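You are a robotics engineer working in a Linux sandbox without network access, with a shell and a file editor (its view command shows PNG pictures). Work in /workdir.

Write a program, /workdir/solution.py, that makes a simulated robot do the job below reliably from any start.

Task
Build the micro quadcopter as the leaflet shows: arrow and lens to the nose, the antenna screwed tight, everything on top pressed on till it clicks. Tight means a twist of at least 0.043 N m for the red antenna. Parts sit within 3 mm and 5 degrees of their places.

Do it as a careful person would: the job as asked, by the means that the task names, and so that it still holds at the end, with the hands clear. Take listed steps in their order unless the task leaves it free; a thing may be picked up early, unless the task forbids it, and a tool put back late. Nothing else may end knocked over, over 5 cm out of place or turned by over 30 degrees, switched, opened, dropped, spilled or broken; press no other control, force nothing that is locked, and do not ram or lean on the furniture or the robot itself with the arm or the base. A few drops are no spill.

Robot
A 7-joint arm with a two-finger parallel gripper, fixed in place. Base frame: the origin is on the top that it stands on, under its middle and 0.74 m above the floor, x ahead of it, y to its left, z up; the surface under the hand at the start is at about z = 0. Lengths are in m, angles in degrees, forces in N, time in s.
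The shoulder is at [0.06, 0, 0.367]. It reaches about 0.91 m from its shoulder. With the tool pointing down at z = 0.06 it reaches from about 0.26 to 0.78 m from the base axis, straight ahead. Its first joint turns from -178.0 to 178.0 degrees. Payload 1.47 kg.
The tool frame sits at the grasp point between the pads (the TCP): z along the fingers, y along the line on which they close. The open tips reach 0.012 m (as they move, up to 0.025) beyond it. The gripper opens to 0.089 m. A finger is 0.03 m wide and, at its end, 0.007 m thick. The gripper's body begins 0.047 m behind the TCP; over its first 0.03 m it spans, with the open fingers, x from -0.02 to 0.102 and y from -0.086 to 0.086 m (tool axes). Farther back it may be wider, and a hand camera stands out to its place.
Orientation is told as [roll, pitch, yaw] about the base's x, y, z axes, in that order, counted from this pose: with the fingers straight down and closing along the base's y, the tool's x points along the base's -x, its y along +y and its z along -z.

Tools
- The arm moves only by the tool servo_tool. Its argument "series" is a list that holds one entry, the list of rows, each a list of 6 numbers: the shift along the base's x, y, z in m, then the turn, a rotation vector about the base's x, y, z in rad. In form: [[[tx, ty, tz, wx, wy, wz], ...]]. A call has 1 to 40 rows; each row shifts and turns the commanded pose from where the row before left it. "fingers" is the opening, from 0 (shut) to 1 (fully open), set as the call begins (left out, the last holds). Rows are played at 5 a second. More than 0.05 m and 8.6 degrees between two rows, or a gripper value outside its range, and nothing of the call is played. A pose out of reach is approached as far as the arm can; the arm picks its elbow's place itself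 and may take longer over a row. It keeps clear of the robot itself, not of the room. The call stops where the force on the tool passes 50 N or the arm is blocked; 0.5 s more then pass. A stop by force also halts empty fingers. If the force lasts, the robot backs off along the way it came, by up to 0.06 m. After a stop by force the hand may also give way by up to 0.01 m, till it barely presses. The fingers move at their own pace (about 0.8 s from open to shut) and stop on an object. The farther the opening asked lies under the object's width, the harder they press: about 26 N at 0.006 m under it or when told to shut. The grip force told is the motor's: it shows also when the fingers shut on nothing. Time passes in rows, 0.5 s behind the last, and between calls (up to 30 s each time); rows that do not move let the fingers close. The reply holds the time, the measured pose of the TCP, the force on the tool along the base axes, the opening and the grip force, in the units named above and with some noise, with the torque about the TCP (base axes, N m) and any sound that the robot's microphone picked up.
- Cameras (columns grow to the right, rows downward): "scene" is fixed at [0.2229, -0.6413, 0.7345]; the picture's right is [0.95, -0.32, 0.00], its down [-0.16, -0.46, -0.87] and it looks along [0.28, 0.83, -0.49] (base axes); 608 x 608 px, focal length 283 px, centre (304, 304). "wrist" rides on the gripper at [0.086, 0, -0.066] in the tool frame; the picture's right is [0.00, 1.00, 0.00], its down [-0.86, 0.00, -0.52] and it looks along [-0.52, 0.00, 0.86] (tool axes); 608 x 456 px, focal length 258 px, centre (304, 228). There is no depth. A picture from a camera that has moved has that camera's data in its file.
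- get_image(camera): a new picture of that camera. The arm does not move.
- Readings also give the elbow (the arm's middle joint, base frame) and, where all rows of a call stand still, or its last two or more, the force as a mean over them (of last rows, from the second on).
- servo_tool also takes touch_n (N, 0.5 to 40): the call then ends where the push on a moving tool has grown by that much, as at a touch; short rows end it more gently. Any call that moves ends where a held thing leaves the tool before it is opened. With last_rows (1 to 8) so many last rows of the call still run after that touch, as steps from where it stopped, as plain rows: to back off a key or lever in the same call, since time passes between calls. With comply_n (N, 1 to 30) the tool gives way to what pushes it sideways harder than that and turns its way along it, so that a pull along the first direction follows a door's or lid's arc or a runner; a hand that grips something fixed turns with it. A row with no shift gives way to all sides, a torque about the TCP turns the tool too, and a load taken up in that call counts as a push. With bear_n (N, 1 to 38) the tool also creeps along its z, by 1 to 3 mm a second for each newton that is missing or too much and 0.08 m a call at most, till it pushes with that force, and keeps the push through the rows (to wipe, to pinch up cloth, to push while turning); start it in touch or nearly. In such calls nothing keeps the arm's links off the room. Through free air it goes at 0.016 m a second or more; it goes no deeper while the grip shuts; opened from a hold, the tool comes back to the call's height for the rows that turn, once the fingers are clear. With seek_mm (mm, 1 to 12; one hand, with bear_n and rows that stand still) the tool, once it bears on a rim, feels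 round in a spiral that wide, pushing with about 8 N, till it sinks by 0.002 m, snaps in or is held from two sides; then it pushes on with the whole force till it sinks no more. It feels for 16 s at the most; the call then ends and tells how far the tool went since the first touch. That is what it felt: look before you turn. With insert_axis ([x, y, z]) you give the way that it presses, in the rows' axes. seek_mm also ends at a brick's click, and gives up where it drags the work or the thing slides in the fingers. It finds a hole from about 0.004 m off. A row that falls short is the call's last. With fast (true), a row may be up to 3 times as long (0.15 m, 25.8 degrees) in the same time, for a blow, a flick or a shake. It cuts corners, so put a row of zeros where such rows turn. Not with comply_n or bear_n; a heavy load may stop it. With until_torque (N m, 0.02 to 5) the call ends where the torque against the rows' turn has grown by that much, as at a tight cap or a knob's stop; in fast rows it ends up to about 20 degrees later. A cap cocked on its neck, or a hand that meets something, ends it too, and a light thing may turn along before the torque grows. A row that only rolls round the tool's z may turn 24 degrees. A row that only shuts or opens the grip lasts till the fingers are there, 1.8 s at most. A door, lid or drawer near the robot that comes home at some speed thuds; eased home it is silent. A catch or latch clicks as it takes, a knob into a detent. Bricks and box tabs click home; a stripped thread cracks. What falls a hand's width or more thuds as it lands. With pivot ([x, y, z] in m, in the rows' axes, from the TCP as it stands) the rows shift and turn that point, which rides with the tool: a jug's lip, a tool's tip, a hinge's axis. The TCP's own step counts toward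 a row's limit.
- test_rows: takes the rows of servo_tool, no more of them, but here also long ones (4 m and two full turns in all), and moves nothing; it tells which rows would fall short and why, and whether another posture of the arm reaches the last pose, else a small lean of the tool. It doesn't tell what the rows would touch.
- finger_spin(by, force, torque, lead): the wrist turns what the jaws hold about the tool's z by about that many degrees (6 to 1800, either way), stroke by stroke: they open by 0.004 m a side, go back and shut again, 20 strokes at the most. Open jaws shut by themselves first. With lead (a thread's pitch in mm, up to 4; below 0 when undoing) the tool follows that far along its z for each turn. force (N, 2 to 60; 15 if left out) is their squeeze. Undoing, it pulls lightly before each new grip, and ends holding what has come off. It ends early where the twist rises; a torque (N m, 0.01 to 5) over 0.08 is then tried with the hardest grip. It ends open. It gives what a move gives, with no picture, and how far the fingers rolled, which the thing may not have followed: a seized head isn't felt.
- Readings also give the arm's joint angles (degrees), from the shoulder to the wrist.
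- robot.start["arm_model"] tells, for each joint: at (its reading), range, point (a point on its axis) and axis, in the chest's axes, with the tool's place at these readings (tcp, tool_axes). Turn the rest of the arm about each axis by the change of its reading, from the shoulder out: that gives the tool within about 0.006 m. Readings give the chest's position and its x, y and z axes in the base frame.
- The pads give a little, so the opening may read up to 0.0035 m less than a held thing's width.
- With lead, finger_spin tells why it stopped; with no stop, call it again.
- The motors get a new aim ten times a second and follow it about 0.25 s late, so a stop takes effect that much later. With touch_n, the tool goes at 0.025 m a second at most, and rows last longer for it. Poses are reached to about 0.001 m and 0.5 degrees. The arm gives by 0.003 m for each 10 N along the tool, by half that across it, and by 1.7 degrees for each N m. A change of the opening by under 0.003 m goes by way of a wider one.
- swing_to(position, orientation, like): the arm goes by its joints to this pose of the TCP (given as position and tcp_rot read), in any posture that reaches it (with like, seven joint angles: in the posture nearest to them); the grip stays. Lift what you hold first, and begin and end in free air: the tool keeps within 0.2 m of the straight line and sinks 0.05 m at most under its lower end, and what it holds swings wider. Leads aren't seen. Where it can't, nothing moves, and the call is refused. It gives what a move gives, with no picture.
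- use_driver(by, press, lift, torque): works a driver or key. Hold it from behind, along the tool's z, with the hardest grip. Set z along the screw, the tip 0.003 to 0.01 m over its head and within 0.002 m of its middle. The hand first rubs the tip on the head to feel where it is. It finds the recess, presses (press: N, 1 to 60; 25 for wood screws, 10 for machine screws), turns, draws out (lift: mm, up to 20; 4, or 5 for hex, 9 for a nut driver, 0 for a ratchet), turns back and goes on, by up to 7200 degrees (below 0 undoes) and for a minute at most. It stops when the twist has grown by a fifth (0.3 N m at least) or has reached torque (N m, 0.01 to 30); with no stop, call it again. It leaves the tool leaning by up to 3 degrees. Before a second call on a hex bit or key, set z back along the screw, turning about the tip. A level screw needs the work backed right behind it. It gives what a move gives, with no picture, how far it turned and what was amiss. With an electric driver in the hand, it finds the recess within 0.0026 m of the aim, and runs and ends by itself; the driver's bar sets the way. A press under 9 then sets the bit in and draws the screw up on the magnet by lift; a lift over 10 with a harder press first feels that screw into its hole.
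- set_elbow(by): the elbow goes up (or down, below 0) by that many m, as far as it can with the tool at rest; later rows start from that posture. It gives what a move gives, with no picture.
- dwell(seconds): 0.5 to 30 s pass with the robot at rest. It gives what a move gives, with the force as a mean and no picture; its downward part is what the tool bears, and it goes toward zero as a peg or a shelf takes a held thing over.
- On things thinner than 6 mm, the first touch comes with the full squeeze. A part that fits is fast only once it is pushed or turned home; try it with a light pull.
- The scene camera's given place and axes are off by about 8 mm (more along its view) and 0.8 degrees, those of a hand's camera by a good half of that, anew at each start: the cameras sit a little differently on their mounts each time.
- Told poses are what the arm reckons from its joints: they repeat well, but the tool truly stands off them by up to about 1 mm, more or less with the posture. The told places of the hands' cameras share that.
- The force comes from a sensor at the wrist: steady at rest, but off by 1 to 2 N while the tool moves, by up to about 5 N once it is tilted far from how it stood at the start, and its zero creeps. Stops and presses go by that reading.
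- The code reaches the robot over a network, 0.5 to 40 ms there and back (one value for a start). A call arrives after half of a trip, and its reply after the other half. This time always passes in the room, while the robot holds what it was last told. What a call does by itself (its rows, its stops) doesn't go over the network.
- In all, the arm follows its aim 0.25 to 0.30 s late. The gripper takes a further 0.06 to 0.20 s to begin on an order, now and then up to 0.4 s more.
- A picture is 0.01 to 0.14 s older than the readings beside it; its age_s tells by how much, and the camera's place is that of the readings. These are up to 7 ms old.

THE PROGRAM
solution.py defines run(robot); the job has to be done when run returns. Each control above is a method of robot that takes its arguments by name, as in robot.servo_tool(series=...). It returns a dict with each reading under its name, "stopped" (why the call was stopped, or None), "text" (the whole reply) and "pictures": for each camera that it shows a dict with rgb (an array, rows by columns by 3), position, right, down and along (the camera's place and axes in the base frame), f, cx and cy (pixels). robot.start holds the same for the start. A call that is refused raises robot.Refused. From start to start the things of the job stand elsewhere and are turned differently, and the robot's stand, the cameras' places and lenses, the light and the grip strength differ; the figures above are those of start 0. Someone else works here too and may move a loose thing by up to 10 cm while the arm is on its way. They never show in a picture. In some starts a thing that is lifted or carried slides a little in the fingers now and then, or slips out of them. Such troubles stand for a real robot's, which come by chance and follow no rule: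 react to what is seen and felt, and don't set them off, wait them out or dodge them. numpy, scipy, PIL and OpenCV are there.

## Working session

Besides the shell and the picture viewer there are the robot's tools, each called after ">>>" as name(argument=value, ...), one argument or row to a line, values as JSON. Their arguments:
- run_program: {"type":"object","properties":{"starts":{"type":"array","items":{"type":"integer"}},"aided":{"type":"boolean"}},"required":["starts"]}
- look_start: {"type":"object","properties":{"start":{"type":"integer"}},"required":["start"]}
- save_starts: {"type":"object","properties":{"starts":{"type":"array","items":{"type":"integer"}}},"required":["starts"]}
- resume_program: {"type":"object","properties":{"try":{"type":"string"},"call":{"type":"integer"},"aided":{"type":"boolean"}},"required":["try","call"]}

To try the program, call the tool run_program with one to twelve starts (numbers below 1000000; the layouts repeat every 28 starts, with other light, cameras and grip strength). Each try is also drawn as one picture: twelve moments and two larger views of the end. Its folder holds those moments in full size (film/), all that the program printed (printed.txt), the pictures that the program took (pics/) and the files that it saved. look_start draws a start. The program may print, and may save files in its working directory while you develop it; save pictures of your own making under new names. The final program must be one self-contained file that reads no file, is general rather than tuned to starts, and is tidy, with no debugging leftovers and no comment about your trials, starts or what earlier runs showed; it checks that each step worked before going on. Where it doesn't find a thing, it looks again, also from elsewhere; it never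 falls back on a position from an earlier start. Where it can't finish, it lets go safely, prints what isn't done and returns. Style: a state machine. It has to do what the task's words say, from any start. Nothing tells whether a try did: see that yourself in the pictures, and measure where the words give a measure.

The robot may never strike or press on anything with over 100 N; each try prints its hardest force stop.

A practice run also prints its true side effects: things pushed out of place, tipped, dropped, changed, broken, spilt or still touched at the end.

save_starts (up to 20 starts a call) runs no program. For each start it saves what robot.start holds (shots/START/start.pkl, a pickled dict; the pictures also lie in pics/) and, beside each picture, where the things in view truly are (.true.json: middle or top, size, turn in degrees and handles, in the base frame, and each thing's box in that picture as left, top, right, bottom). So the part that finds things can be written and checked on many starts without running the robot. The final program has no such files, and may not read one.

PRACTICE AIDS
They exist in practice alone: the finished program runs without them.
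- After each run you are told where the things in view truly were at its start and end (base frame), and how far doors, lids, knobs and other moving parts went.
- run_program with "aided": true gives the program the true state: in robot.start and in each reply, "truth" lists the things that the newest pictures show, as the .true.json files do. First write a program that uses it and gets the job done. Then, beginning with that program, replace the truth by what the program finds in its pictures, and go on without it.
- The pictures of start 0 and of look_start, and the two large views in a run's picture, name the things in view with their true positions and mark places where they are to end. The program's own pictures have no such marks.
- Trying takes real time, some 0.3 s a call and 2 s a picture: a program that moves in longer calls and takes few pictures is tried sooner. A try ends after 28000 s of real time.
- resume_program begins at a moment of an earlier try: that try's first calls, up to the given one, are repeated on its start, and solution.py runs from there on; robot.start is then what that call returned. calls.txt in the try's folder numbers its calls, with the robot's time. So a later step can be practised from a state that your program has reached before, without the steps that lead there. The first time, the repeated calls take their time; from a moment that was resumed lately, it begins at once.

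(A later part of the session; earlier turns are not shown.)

```bash
cd /workdir && wc -l src/*.py && cat src/i_builder.py
```

```text
   312 src/a_geometry.py
    69 src/b_models.py
   260 src/c_vision.py
   117 src/d_search.py
   156 src/e_arm.py
   149 src/f_parts.py
   307 src/g_room.py
   298 src/h_planner.py
   455 src/i_builder.py
  2123 total


# ----------------------------------------------------------------------------------- state machine

NEAR, WIDE = .175, .33
TWIST, THREAD_MM = .058, .7
ENGAGED = .003
MOST_TRIES = 24
NUDGES = MM * np.array([(0, 0, 0), (0, 0, 0), (1.3, 0, 0), (-1.3, 0, 0), (0, 1, 0), (0, -1, 0)])


class State(Enum):
    FIND_FRAME = auto()
    SURVEY = auto()
    CHOOSE = auto()
    INSPECT = auto()
    GRIP = auto()
    SEAT = auto()
    SCREW = auto()
    CHECK = auto()
    REFASTEN = auto()
    SET_DOWN = auto()
    FIND_FALLEN = auto()
    FINISH = auto()


class Slip(Setback):
    """The held part has left the fingers."""


class Builder:
    """Each state is the method of the same name, which returns the state to go to."""

    def __init__(self, robot):
        self.robot, self.arm = robot, Arm(robot)
        self.steps = list(leaflet_steps())   # those that are still to do
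        self.room = self.item = self.plan = None
        self.hold = None       # the held part's pose in the tool's frame
        self.views = []        # the latest pictures of the part in hand
        self.failed = []       # the tool poses of grips that didn't work
        self.tries = self.surveys = 0
        self.snaps = 0         # the snaps heard before the fingers last closed on a part
        self.tight = False     # whether the antenna has taken the full twist
        self.lost_catches = 0  # those that have let go and could not be closed again

    def run(self):
        state = State.FIND_FRAME
        while state is not State.FINISH and self.tries <= MOST_TRIES:
            try:
                state = getattr(self, state.name.lower())()
            except (Setback, self.robot.Refused) as trouble:
                print(f'{state.name}: {trouble}')
                state = self.recover(trouble)
        self.finish()

    def recover(self, trouble):
        self.tries += 1
        if self.room is None:
            return State.FIND_FRAME
        if isinstance(trouble, Slip):
            return State.FIND_FALLEN
        return State.CHOOSE if self.hold is None else State.SET_DOWN

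    @property
    def step(self):
        return self.steps[0]

    @property
    def clicked(self):
        return self.arm.snaps > self.snaps

    @property
    def open_catches(self):
        due = sum(item.kind.joint is Joint.CATCH for item in self.room.built)
        return due - self.arm.snaps + len(self.arm.pops)

    def needed(self, kind):
        return sum(step.kind is kind for step in self.steps)

    def planner(self):
        return Planner(self.arm, self.room, self.item)

    # moves

    def move(self, poses, stride=.04, **options):
        """Follows the poses and returns why that was stopped, if it was. Notices a part that slips out."""
        stopped = self.arm.follow(poses, stride, **options)
        if self.hold is not None and ('left the tool' in str(stopped) or self.arm.opening < self.plan.width - .006):
            self.item.pose, self.hold = self.arm.tool @ self.hold, None
            raise Slip(f'the {self.item.kind.name} slipped out of the fingers')
        return stopped

    def rise(self, height, stride=.01, **options):
        return self.move([shift(height * Z) @ self.arm.tool], stride, **options)

    def take_route(self, goals, opening=None):
        """Goes to the first of the goals to which there is a clear way; returns whether there was one."""
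        planner = Planner(self.arm, self.room, self.item if self.hold is not None else None)
        options = {} if opening is None else {'fingers': opening / FULL_OPENING}
        for goal in islice(goals, 6):
            way = planner.route(goal, max(opening or 0, self.arm.opening), self.hold)
            if way:
                if self.move(way, **options):
                    self.rise(.03, touch_n=10)
                    raise Setback('the arm was stopped on its way')
                return True
        return False

    def travel(self, goals, opening=None):
        if self.arm.contortion > 35:
            self.arm.raise_elbow()
        if self.arm.contortion > 50:
            self.straighten()
        if not self.take_route(goals, opening):
            self.rise(.02, touch_n=5)
            raise Setback('no clear way')

    def straighten(self):
        """Lifts the hand high over the frame, where the arm can swing back into its usual posture."""
        turns = sorted(range(-150, 151, 60), key=lambda turned: abs(turned - heading(self.arm.tool)))
        if not self.take_route(map(self.room.perch, turns)):
            self.rise(max(.3 - self.arm.tool[2, 3], .01), .02, touch_n=5)
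        self.arm.swing(self.room.perch())

    def arrive(self, goal, stride, touch):
        """Goes straight to goal, feeling its way; returns how far short of it the tool came to rest."""
        for _ in range(2):
            if self.move([goal], stride, touch_n=touch) or apart(self.arm.tool, goal)[0] < 1.2 * MM:
                break
        return apart(self.arm.tool, goal)[0]

    def close_on_part(self):
        """Takes the planned grip from where the hand waits."""
        item, plan = self.item, self.plan
        tool = item.pose @ plan.tool
        if self.arm.objection([tool]):
            raise Setback(f'the arm does not reach the {item.kind.name}')
        self.snaps = self.arm.snaps
        arrived = self.arrive(tool, .005, 4) < .003
        if arrived:
            self.arm.set_opening(0)
        if not arrived or abs(self.arm.opening - plan.width) > (.3 * plan.width if plan.askew else .0035):
            self.arm.set_opening(plan.opening)
            self.move([shift(plan.way) @ tool], .01)
            raise Setback(f'the fingers missed the {item.kind.name}')
        if plan.askew:
            plan.width = min(plan.width, self.arm.opening)
        off = inverse(self.arm.tool) @ tool
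        self.hold = shift(-origin(off)[1] * Y) @ off @ inverse(plan.tool)

    def height_over(self, seat):
        return (self.arm.tool @ self.hold)[2, 3] - (self.room.frame @ seat)[2, 3]

    def press(self, seat, most):
        """Pushes the held part down in short steps, giving way sideways, until it clicks or the push is at most."""
        unloaded = self.arm.force
        for _ in range(40):
            push = self.arm.force - unloaded
            if self.clicked or push[2] > (most if self.height_over(seat) < .0045 else min(most, 10)):
                break
            self.arm.urge(MM * np.r_[.1 * push[:2], -.7])
        if push[2] > 3.5:
            self.arm.urge(origin(self.arm.tool) - origin(self.arm.aim))

    def let_go(self, opening, way):
        self.item.pose, self.hold = self.arm.tool @ self.hold, None
        self.arm.set_opening(opening)
        self.move([shift(way) @ self.arm.tool], .01)

    # looking

    def look_at(self, target, distance, earlier=()):
        self.travel(self.planner().viewpoints(target, distance, earlier), FULL_OPENING)
        return self.arm.look()

    def look_around(self, target, distance, count):
        views = []
        for _ in range(count):
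            views.append(self.look_at(target, distance, views))
        return views

    def look_over(self):
        """Pictures of the whole work place, taken from other places each time."""
        self.item, views = None, []
        shifts = [(0, -.07, .05), (.07, .05, -.11), (-.06, -.14, 0)]
        along, *across = shifts[self.surveys % len(shifts)]
        self.surveys += 1
        for k, x in enumerate(np.linspace(-.28, .28, 5) + along):
            target = origin(self.room.jig @ shift((x, across[k % 2], -.01)))
            with suppress(Setback):
                views.append(self.look_at(target, WIDE, views[-1:] if self.surveys > 1 else ()))
        return views

    def discover(self, views):
        for kind in dict.fromkeys(step.kind for step in self.steps):
            self.room.discover(kind, self.needed(kind), views)

    def measure_hold(self, view):
        """Fits the held part in the picture; returns how far it has moved in the fingers, and turned."""
        guesses = [self.hold, inverse(self.plan.held)] if self.plan.askew else [self.hold]
        hold, score = best_fit(fit_in_hand(self.item.kind.shape, view, guess) for guess in guesses)
        moved, turned = apart(self.hold, hold)
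        if score < (MATCH / 2 if moved < 1.5 * MM else MATCH - .12):
            raise Setback(f'the {self.item.kind.name} is not in the fingers as it should be')
        self.hold = hold
        return moved, turned

    def measure_frame(self, view):
        room = self.room
        hiding = room.build()[1:] + [(self.item.kind.shape, view.tool @ self.hold)]
        frame, score = polish(room.frame_shape, [Sight(view, hiding)], room.frame,
                              (.001, .001, .0002, .0003, .0003, .01), (4, 2.5, 1.5, 1.5))
        if score > MATCH - .15:
            room.move_frame(shift((NEST_TOP - frame[2, 3]) * Z) @ frame)

    # states

    def find_frame(self):
        pictures = self.robot.start['pictures']
        if self.tries:
            side = turn(Z, [45, -45, 0, 90, -90][self.tries % 5])
            self.arm.swing(side @ shift((.5, 0, .42)) @ turn(Z, 180) @ FINGERS_DOWN)
            pictures = {name: self.robot.get_image(camera=name)['pictures'][name] for name in pictures}
        room = Room(find_board([View(p, camera_pose(p), 0, np.eye(4)) for p in pictures.values()]))
        self.arm.set_opening(FULL_OPENING)
        self.arm.swing(room.perch())
        self.arm.balance_white(room.frame)
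        top = self.arm.look()
        if room.find_frame(top) < MATCH / 2:
            raise Setback('the frame is not in the picture')
        self.room = room
        try:
            wide = [top] + self.look_over()
            room.find_leaflet(wide)
            near = self.look_around(origin(room.frame) + .01 * Z, NEAR + .01, 3)
            mount, score = room.fit_frame(near, wide)
            if score < MATCH:
                raise Setback('the pictures of the frame disagree')
        except Setback:
            self.room = None
            raise
        self.arm.mount, self.tries = mount, 0
        room.find_leaflet(wide)
        self.discover(wide + near[:1])
        return State.CHOOSE

    def survey(self):
        self.tries += 2
        self.discover(self.look_over())
        return State.CHOOSE

    def choose(self):
        if self.arm.pops and self.open_catches > self.lost_catches:
            return State.REFASTEN
        if not self.steps:
            return State.FINISH
        items = ([item for item in self.room.loose if self.room.on_build(item.centre[None])[0]]
                 or [item for item in self.room.loose if item.kind is self.step.kind])
        self.item = max(items, key=lambda item: item.score - item.trouble, default=None)
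        return State.INSPECT if items else State.SURVEY

    def inspect(self):
        room, item = self.room, self.item
        self.views = views = []
        fits = [(item.pose, 0)]
        with suppress(Setback):
            views.append(self.look_at(item.centre, NEAR))
            for _ in range(3):
                views.append(self.look_at(item.centre, NEAR, views))
                fits = room.identify(item.kind, room.sights(views, item.centre, item), item.centre, [item.pose])
                if fits[0][1] < MATCH / 2 or not item.kind.in_doubt(fits):
                    break
        found = fits[0][1] > MATCH
        if found:
            (item.pose, item.score), item.near = fits[0], True
        else:
            room.dismiss(item)
        for kind in room.refresh(views, item) | (set() if found else {item.kind}):
            room.discover(kind, self.needed(kind), views)
        if not found:
            raise Setback(f'the {item.kind.name} is not where it was seen')
        return State.GRIP

    def grip(self):
        room, item = self.room, self.item
        self.plan = plan = self.planner().grip_for(self.step if item.kind is self.step.kind else None, self.failed)
        if plan is None:
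            return self.make_room()
        self.failed.append(item.pose @ plan.tool)
        item.trouble += .2
        self.arm.set_opening(plan.opening)
        self.travel([shift(plan.way) @ item.pose @ plan.tool])
        if not room.confirm(item, self.arm.look(), self.views):
            self.failed.pop()
            raise Setback(f'the {item.kind.name} has been moved')
        self.close_on_part()
        self.failed.pop()
        if self.clicked:
            self.let_go(plan.opening, plan.way)
            return State.CHECK
        self.move([shift(plan.way) @ item.pose @ plan.tool], .01)
        self.measure_hold(self.arm.look())
        return State.SEAT if plan.direct else State.SET_DOWN

    def make_room(self):
        """Turns to the loose part that lies nearest to one that can't be gripped."""
        blocked = self.item
        blocked.trouble += .2
        others = [item for item in self.room.loose if item is not blocked]
        self.item = min(others, key=lambda item: norm(item.centre - blocked.centre), default=None)
        if self.item is None or norm(self.item.centre - blocked.centre) > .09 or blocked.kind is not self.step.kind:
            raise Setback(f'there is no grip on the {blocked.kind.name}')
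        self.tries += 1
        return State.INSPECT

    def seat(self):
        kind, width = self.step.kind, self.plan.width
        choice = self.planner().seat_for(self.step, inverse(self.hold), width, -1.5 * MM)
        if choice is None:
            raise Setback(f'the {kind.name} cannot go to its seat as it is held')
        seat, way = choice

        def above(height):
            return shift(height * Z) @ self.room.frame @ seat @ inverse(self.hold)

        self.travel([above(kind.lead + .012)])
        for nudge in NUDGES:
            view = self.arm.look()
            moved, turned = self.measure_hold(view)
            if moved > .003 or turned > 6:
                self.tries += 1
                return State.SEAT
            self.measure_frame(view)
            nudge = shift(self.arm.tool[:3, :3] @ nudge * (1, 1, 0))
            self.arrive(nudge @ above(kind.lead + .002), .004, 3)
            if kind.joint is Joint.THREAD:
                self.move([nudge @ above(-.001)], .001, touch_n=3)
                if self.height_over(seat) < kind.lead - 1.5 * MM:
                    return State.SCREW
            else:
                self.move([nudge @ above(.002)], .001, touch_n=3)
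                if self.fasten(seat):
                    self.let_go(width + RELEASE, way)
                    return State.CHECK
            self.rise(kind.lead + .012 - self.height_over(seat), .006)
        raise Setback(f'the {kind.name} does not go onto its seat')

    def fasten(self, seat):
        """Presses the held part home. One that jams just short of it is let fall straight, and pressed again."""
        kind = self.item.kind
        self.press(seat, kind.push)
        engaged = self.height_over(seat) < ENGAGED
        if kind.joint is Joint.PINS:
            return engaged
        if engaged and not self.clicked:
            self.arm.set_opening(self.plan.width + RELEASE)
            self.arm.set_opening(0)
            self.press(seat, kind.push)
        return self.clicked

    def screw(self):
        stud = origin(self.room.frame @ self.step.seat)
        grip_height = self.arm.tool[2, 3]
        self.item.pose, self.hold = self.arm.tool @ self.hold, None
        stops = 0
        for degrees in (180, 720, 720, 360, 360, 360, 360, 360):
            stopped = self.arm.spin(degrees, torque=TWIST, lead=THREAD_MM, force=15)
            stops = stops + 1 if 'twist' in str(stopped) else 0
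            if stops == 2:
                break
            centred = shift([*stud[:2], grip_height]) @ turn(Z, yaw(self.arm.tool)) @ FINGERS_DOWN
            self.move([centred], .002, touch_n=3)
        self.tight = stops == 2
        self.rise(STANDOFF)
        return State.CHECK

    def check(self):
        room, item = self.room, self.item
        step = min((step for step in self.steps if step.kind is item.kind),
                   key=lambda step: apart(room.frame @ step.seat, item.pose)[0])
        seats = room.frame @ step.seats
        item.pose = seats[apart(seats, item.pose)[1].argmin()]
        fast = self.tight if item.kind.joint is Joint.THREAD else self.clicked
        seated = (room.on_seat(item, [self.arm.look()], fast)
                  or room.on_seat(item, self.look_around(item.centre, NEAR, 2), fast))
        if not seated or not (fast or item.kind.joint is Joint.PINS):
            raise Setback(f'the {item.kind.name} is not fast on its seat')
        self.steps.remove(step)
        room.loose.remove(item)
        room.built.append(item)
        self.item, self.failed, self.tries = None, [], 0
        return State.CHOOSE

    def refasten(self):
        """Grips and lightly presses the parts around the place where a catch let go, until one clicks."""
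        suspects = [item for item in self.room.built if item.kind.joint is Joint.CATCH]
        for self.item in sorted(suspects, key=lambda item: norm(item.centre - self.arm.pops[-1]))[:5]:
            seated, self.plan = self.item.pose, next(self.planner().grips(self.item, slant_cost), None)
            if self.plan is None:
                continue
            with suppress(Setback):
                self.arm.set_opening(self.plan.opening)
                self.travel([shift(self.plan.way) @ seated @ self.plan.tool])
                self.close_on_part()
                self.press(inverse(self.room.frame) @ seated, 4)
                self.let_go(self.plan.opening, self.plan.way)
            self.item.pose = seated
            if self.open_catches <= self.lost_catches:
                return State.CHOOSE
        self.lost_catches += 1
        return State.CHOOSE

    def set_down(self):
        self.tries += 1
        for _ in range(3):
            tool, way = self.planner().rest_for(inverse(self.hold), self.plan.width)
            self.travel([shift(.025 * Z) @ tool])
            moved = turned = 0
            with suppress(Setback):
                moved, turned = self.measure_hold(self.arm.look())
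            if moved < 1.5 * MM and turned < 1.5:
                break
        if not self.move([shift(.003 * Z) @ tool], .004, touch_n=3):
            self.move([shift(-.001 * Z) @ tool], .001, touch_n=2)
        self.let_go(self.plan.width + 2 * RELEASE, way)
        self.item.near, self.failed = False, []
        return State.INSPECT if self.item.kind is self.step.kind else State.CHOOSE

    def find_fallen(self):
        below = self.item.centre
        below[2] = self.room.ground_height(below) + .01
        self.room.loose.remove(self.item)
        self.item, self.failed = None, []
        self.rise(.03, touch_n=5)
        self.discover(self.look_around(below, (NEAR + WIDE) / 2, 2))
        return State.CHOOSE

    def finish(self):
        if self.hold is not None:
            with suppress(Setback, self.robot.Refused):
                self.set_down()
        if self.hold is not None:
            with suppress(Setback):
                self.rise(-self.arm.tool[2, 3], .003, touch_n=3)
                self.let_go(self.plan.width + RELEASE, STANDOFF * Z)
        if self.room:
            with suppress(Setback, self.robot.Refused):
                self.item = None
                self.travel(self.planner().viewpoints(origin(self.room.frame), WIDE, ()), FULL_OPENING)
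        undone = [step.kind.name for step in self.steps] + ['a catch that has let go'] * self.lost_catches
        print(f'Not done: {", ".join(undone)}.' if undone else 'The quadcopter is built.')


def run(robot):
    Builder(robot).run()
```

```bash
cd /workdir && cat src/f_parts.py src/e_arm.py
```

```text
# ------------------------------------------------------------------------------------------- parts

MATCH = .4


class Pinch:
    """The ways to close the fingers along an axis on one point of a part (mm), the tips up to depth past it."""

    def __init__(self, axes, point, width, depth, cost=0.):
        self.width = width * MM
        side, sink = grid([0, -6, 6, -10, 10, -12.5, 12.5], np.unique([2, depth / 2 + 1, depth])).T
        pads = shift(np.c_[side * MM, 0 * side, sink * MM - fingertip(self.width)])
        aims = [shift(np.multiply(point, MM)) @ align(Y, axis) @ turn(Y, np.arange(0, 360, 10)) for axis in axes]
        self.tools = (np.concatenate(aims)[:, None] @ pads).reshape(-1, 4, 4)
        self.costs = np.resize(cost + .8 * (side / 12) ** 2 + .2 * (depth - sink), len(self.tools))


def level_axes(step):
    return turn(Z, np.arange(0, 360, step))[:, :3, 0]


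class Joint(Enum):
    """How a part is held on the build."""
    PINS = auto()
    CATCH = auto()
    THREAD = auto()


@dataclass(eq=False)
class Kind:
    name: str
    shape: Shape
    colour: str       # the colour to look for
    pinches: list
    rests: list       # its own directions that may point up while it lies flat
    spins: range      # turns about its own z to try in a search
    symmetry: int     # how many turns about its own z leave it the same
    lead: float       # how far above its seat it first meets the build
    balance: float    # the height of its centre of mass
    joint: Joint = Joint.CATCH
    push: float = 22  # the most that it may be pressed with (N)
    rim: float = 0    # the radius of its rim, if it is a ring

    @property
    def alike(self):
        return turn(Z, np.arange(self.symmetry) * 360 / self.symmetry)

    def in_doubt(self, fits):
        """Whether the best of the fits is weak, or has a close rival in another attitude."""
        (best, top), rivals = fits[0], fits[1:]
        return top < MATCH + .1 or any(score > top - .06 and apart(best @ self.alike, rival)[1].min() > 25
                                       for rival, score in rivals)


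def controller_kind():
    pinches = [Pinch(level_axes(90), (0, 0, 4), 32.6, 2.5),
               *[Pinch([X, -X], (0, y, 4), 32.6, 2.5, cost=1) for y in (-9, 9)],
               *[Pinch([Y, -Y], (x, 0, 4), 32.6, 2.5, cost=1) for x in (-9, 9)]]
    return Kind('flight controller', Shape(controller_shape()), 'circuit', pinches, rests=[Z, -Z],
                spins=range(0, 90, 30), symmetry=1, lead=.0096, balance=.0062, joint=Joint.PINS, push=10)


def camera_kind():
    pinches = [Pinch([X, -X], (0, 0, 12), 18.6, 5),
               Pinch([Y, -Y], (0, -5, 12.3), 26.5, 5, cost=1),
               Pinch([Z, -Z], (0, 0, 9.6), 19.2, 5, cost=1)]
    return Kind('camera', Shape(camera_shape()), 'blue', pinches, rests=[Z, -Z, X, -X, -Y],
                spins=range(0, 90, 30), symmetry=1, lead=.005, balance=.0098)


def cover_kind():
    pinches = [Pinch([X, -X], (0, 0, 15), 38.4, 8),
               Pinch([Y, -Y], (0, 0, 20.5), 62.8, 6, cost=1),
               *[Pinch([X, -X], (0, y, 16), 38.4, 2, cost=1.5) for y in (-14, 14)]]
    return Kind('cover', Shape(cover_shape()), 'yellow', pinches, rests=[Z, -Z, X, -X],
                spins=range(0, 180, 30), symmetry=2, lead=.013, balance=.015)


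def battery_kind():
    pinches = [Pinch([X, -X], (0, 0, 13), 16.6, 5),
               Pinch([Y, -Y], (0, 0, 11), 57.2, 5, cost=.7),
               Pinch([Z, -Z], (0, 0, 9.6), 19.2, 5, cost=1)]
    return Kind('battery', Shape(battery_shape()), 'purple', pinches, rests=[Z, -Z, X, -X],
                spins=range(0, 180, 30), symmetry=1, lead=.006, balance=.0096, push=5)


def antenna_kind():
    return Kind('antenna', Shape(antenna_shape()), 'red', [Pinch(level_axes(15), (0, 0, 50), 17.4, 7)], rests=[Z],
                spins=range(1), symmetry=24, lead=.007, balance=.04, joint=Joint.THREAD)


def duct_kind():
    return Kind('duct', Shape(duct_shape()), 'shaded', [Pinch(level_axes(15), (0, 0, 16), 58, 8)], rests=[Z, -Z],
                spins=range(0, 120, 30), symmetry=3, lead=.021, balance=.0095, rim=.028)


def propeller_kind(colour, sense):
    pinches = [Pinch([Y, -Y], (0, 0, 7.5), 11.4, 4),
               Pinch([Y, -Y], (0, 0, 3.5), 11.4, 2, cost=1),
               Pinch(level_axes(60)[[1, 2, 4, 5]], (0, 0, 10.2), 11.4, 2, cost=2.5),
               Pinch([X, -X], (0, 0, 3.6), 49.2, 4, cost=3),
               Pinch([Z, -Z], (0, 0, 6.2), 12.5, 3, cost=3),
               Pinch(level_axes(30)[[0, 1, 5, 6, 7, 11]], (0, 0, 10.4), 11.4, 2, cost=5)]
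    return Kind(f'{colour} propeller', Shape(propeller_shape(colour, sense)), colour, pinches, rests=[Z, -Z, Y, -Y],
                spins=range(0, 180, 30), symmetry=2, lead=.007, balance=.0055)


@lru_cache
def leaflet_steps():
    """The leaflet's steps in order: what goes on, and its seat on the frame (mm)."""
    duct, orange, green = duct_kind(), propeller_kind('orange', 1), propeller_kind('green', -1)
    steps = [(controller_kind(), (0, 0, 11)),
             (camera_kind(), (0, -46.5, 11)),
             (cover_kind(), (0, 0, 11)),
             (battery_kind(), (0, 0, 30.5)),
             (antenna_kind(), (0, 47, 16)),
             *[(duct, (x, y, 11)) for x, y in MOTORS],
             *[(orange if x * y > 0 else green, (x, y, 25.3)) for x, y in MOTORS]]
    return [Step(kind, shift(np.multiply(seat, MM))) for kind, seat in steps]


@dataclass(eq=False)
class Step:
    kind: Kind
    seat: np.ndarray

    @property
    def seats(self):
        return self.seat @ self.kind.alike


@dataclass(eq=False)
class Item:
    """A part where it was last seen, with how well it matched and whether that was from near by."""
    kind: Kind
    pose: np.ndarray
    score: float = 1
    near: bool = True
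    trouble: float = 0

    @property
    def centre(self):
        return origin(self.pose @ shift(self.kind.shape.middle))

    @property
    def cloud(self):
        return transform(self.pose, self.kind.shape.cloud)


# --------------------------------------------------------------------------------------------- arm

def tool_pose(reading):
    rotation = Rotation.from_euler('xyz', reading['tcp_rot'], degrees=True)
    return pose(rotation.as_matrix(), reading['position']) @ FINGERS_DOWN


def camera_pose(picture):
    rotation = Rotation.from_matrix(np.transpose([picture['right'], picture['down'], picture['along']]))
    return pose(rotation.as_matrix(), picture['position'])


class Kinematics:
    """The arm's geometry, for many postures at once."""
    # The joint ranges that keep off the stops, and off the stretched elbow and wrist: at rest, and in passing.
    EASY = np.array([[-165, 165], [-100, 105], [-60, 60], [31, 170], [-130, 130], [7, 165], [-160, 160]])
    PASSING = np.array([[-170, 170], [-105, 110], [-60, 60], [28, 174], [-140, 140], [3, 170], [-172, 172]])

    def __init__(self, start):
        model, chest = start['arm_model'], pose(np.transpose(start['chest axes']), start['chest position'])
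        self.joints, self.tool = np.array(model['at']), tool_pose(start)
        self.points, self.axes = transform(chest, model['point']), unit(model['axis'] @ chest[:3, :3].T)

    def forward(self, joints):
        """The tool's pose, and a point on each joint's axis with that axis."""
        moved, points, axes = pose(position=np.zeros((len(joints), 3))), [], []
        for point, axis, angles in zip(self.points, self.axes, (joints - self.joints).T):
            points.append(transform(moved, point[None])[:, 0])
            axes.append(moved[:, :3, :3] @ axis)
            moved = moved @ shift(point) @ turn(axis, angles) @ shift(-point)
        return moved @ self.tool, np.stack(points, 1), np.stack(axes, 1)

    def solve(self, tools, limits=EASY):
        """Joint angles for each tool pose, with the elbow up, and whether they reach it within the limits."""
        wrists = origin(tools) - .2 * tools[:, :3, 2] - self.points[0]
        joints = np.tile([0., 10, 0, 100, 0, 70, 0], (len(tools), 1))
        joints[:, 0] = np.degrees(np.arctan2(wrists[:, 1], wrists[:, 0]))
        twist = inverse(self.forward(joints)[0]) @ tools
        joints[:, 6] = np.degrees(np.arctan2(twist[:, 1, 0] - twist[:, 0, 1], twist[:, 0, 0] + twist[:, 1, 1]))
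        for _ in range(16):
            reached, points, axes = self.forward(joints)
            error = difference(reached, tools) * (1, 1, 1, .3, .3, .3)
            jacobian = np.concatenate([np.cross(axes, origin(reached)[:, None] - points), .3 * axes], -1)
            damped = np.swapaxes(jacobian, 1, 2) @ jacobian + 1e-4 * np.eye(6)
            step = np.degrees(jacobian @ np.linalg.solve(damped, error[..., None]))[..., 0]
            joints += step / np.maximum(abs(step).max(1, keepdims=True) / 25, 1)
        joints[:, 6] = (joints[:, 6] + 180) % 360 - 180
        inside = ((joints > limits[:, 0]) & (joints < limits[:, 1])).all(1)
        return joints, inside & (norm(error, axis=1) < MM)


class Arm:
    """The robot's controls in terms of poses."""

    def __init__(self, robot):
        self.robot, self.reading, self.kinematics = robot, robot.start, Kinematics(robot.start)
        self.mount = self.told_mount = inverse(self.tool) @ camera_pose(robot.start['pictures']['wrist'])
        self.gains = 1
        self.aim = self.tool    # where the rows so far have led: the measured pose without its scatter
        self.snaps = 0          # how many catches were heard taking hold
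        self.pops = []          # where the tool was each time that one was heard letting go

    @property
    def tool(self):
        return tool_pose(self.reading)

    @property
    def opening(self):
        return float(np.clip(self.reading['grip_width'], 0, FULL_OPENING))

    @property
    def force(self):
        return np.array(self.reading['force'])

    @property
    def contortion(self):
        """By how many degrees a joint has drifted from the posture that the plans reckon with."""
        return abs(self.reading['joint angles'] - self.kinematics.solve(self.tool[None])[0][0]).max()

    def listen(self, reply):
        sounds = str(reply.get('heard'))
        self.snaps += sounds.count('snap')
        self.pops += [origin(self.tool)] * sounds.count('pop')
        return reply

    def look(self):
        picture = self.listen(self.robot.get_image(camera='wrist'))['pictures']['wrist']
        tool = pose((camera_pose(picture) @ inverse(self.told_mount))[:3, :3], origin(self.tool))
        return View(picture, tool, self.opening, self.mount, self.gains)

    def balance_white(self, frame):
        """Sets the gains that give the board around the frame its usual colour."""
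        self.gains = 1
        view = self.look()
        points = transform(frame, grid(np.linspace(-.25, .25, 40), np.linspace(-.11, .11, 20), [-.008]))
        rgb = view.sample(view.project(points))[view.shows(points)] + 1
        self.gains = np.array([.85, 1, 1]) / np.median(rgb / rgb[:, 1:2], axis=0)

    @staticmethod
    def rows(poses, stride=.04):
        """The rows that lead through these poses."""
        steps = difference(poses[:-1], poses[1:])
        counts = np.maximum(norm(steps[:, :3], axis=1) / stride, np.degrees(norm(steps[:, 3:], axis=1)) / 8)
        counts = counts.astype(int) + 1
        return np.repeat(steps / counts[:, None], counts, axis=0)

    def objection(self, poses):
        """What the robot itself has against a way that begins at the tool and leads through these poses."""
        rows = difference(np.array([self.aim, *poses[:-1]]), np.array(poses))
        return self.robot.test_rows(series=[rows.tolist()]).get('would fall short')

    def play(self, rows, **options):
        """Returns why the rows were stopped, or None."""
        for first in range(0, len(rows), 40):
            self.reading = self.robot.servo_tool(series=[rows[first:first + 40].tolist()], **options)
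            if self.listen(self.reading)['stopped']:
                self.aim = self.tool
                return self.reading['stopped']
        return None

    def follow(self, poses, stride=.04, **options):
        """Moves freely through the poses. Returns why that was stopped, or None."""
        stopped = self.play(self.rows(np.array([self.aim, *poses]), stride), **options)
        if not stopped:
            off, turned = apart(poses[-1], self.tool)
            drift = difference(poses[-1], self.tool) * (.3 if off < .003 and turned < 2 else 1)
            self.aim = advance(poses[-1], drift)
        return stopped

    def urge(self, offset):
        """Shifts the aim by one short step, against something that may hold the tool back."""
        self.aim = shift(offset) @ self.aim
        self.play(np.r_[offset, 0, 0, 0][None])

    def set_opening(self, opening):
        self.play(np.zeros((1, 6)), fingers=float(np.clip(opening / FULL_OPENING, 0, 1)))

    def raise_elbow(self):
        with suppress(self.robot.Refused):
            self.reading = self.listen(self.robot.set_elbow(by=.3))
            self.aim = self.tool

    def swing(self, tool):
        joints = self.kinematics.solve(tool[None])[0][0]
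        angles = Rotation.from_matrix((tool @ FINGERS_DOWN)[:3, :3]).as_euler('xyz', degrees=True)
        self.reading = self.listen(self.robot.swing_to(position=origin(tool).tolist(), orientation=angles.tolist(),
                                                       like=joints.tolist()))
        self.aim = self.tool

    def spin(self, degrees, **options):
        """Returns why the turning was stopped, or None."""
        self.reading = self.listen(self.robot.finger_spin(by=degrees, **options))
        self.aim = self.tool
        return self.reading['stopped']
```

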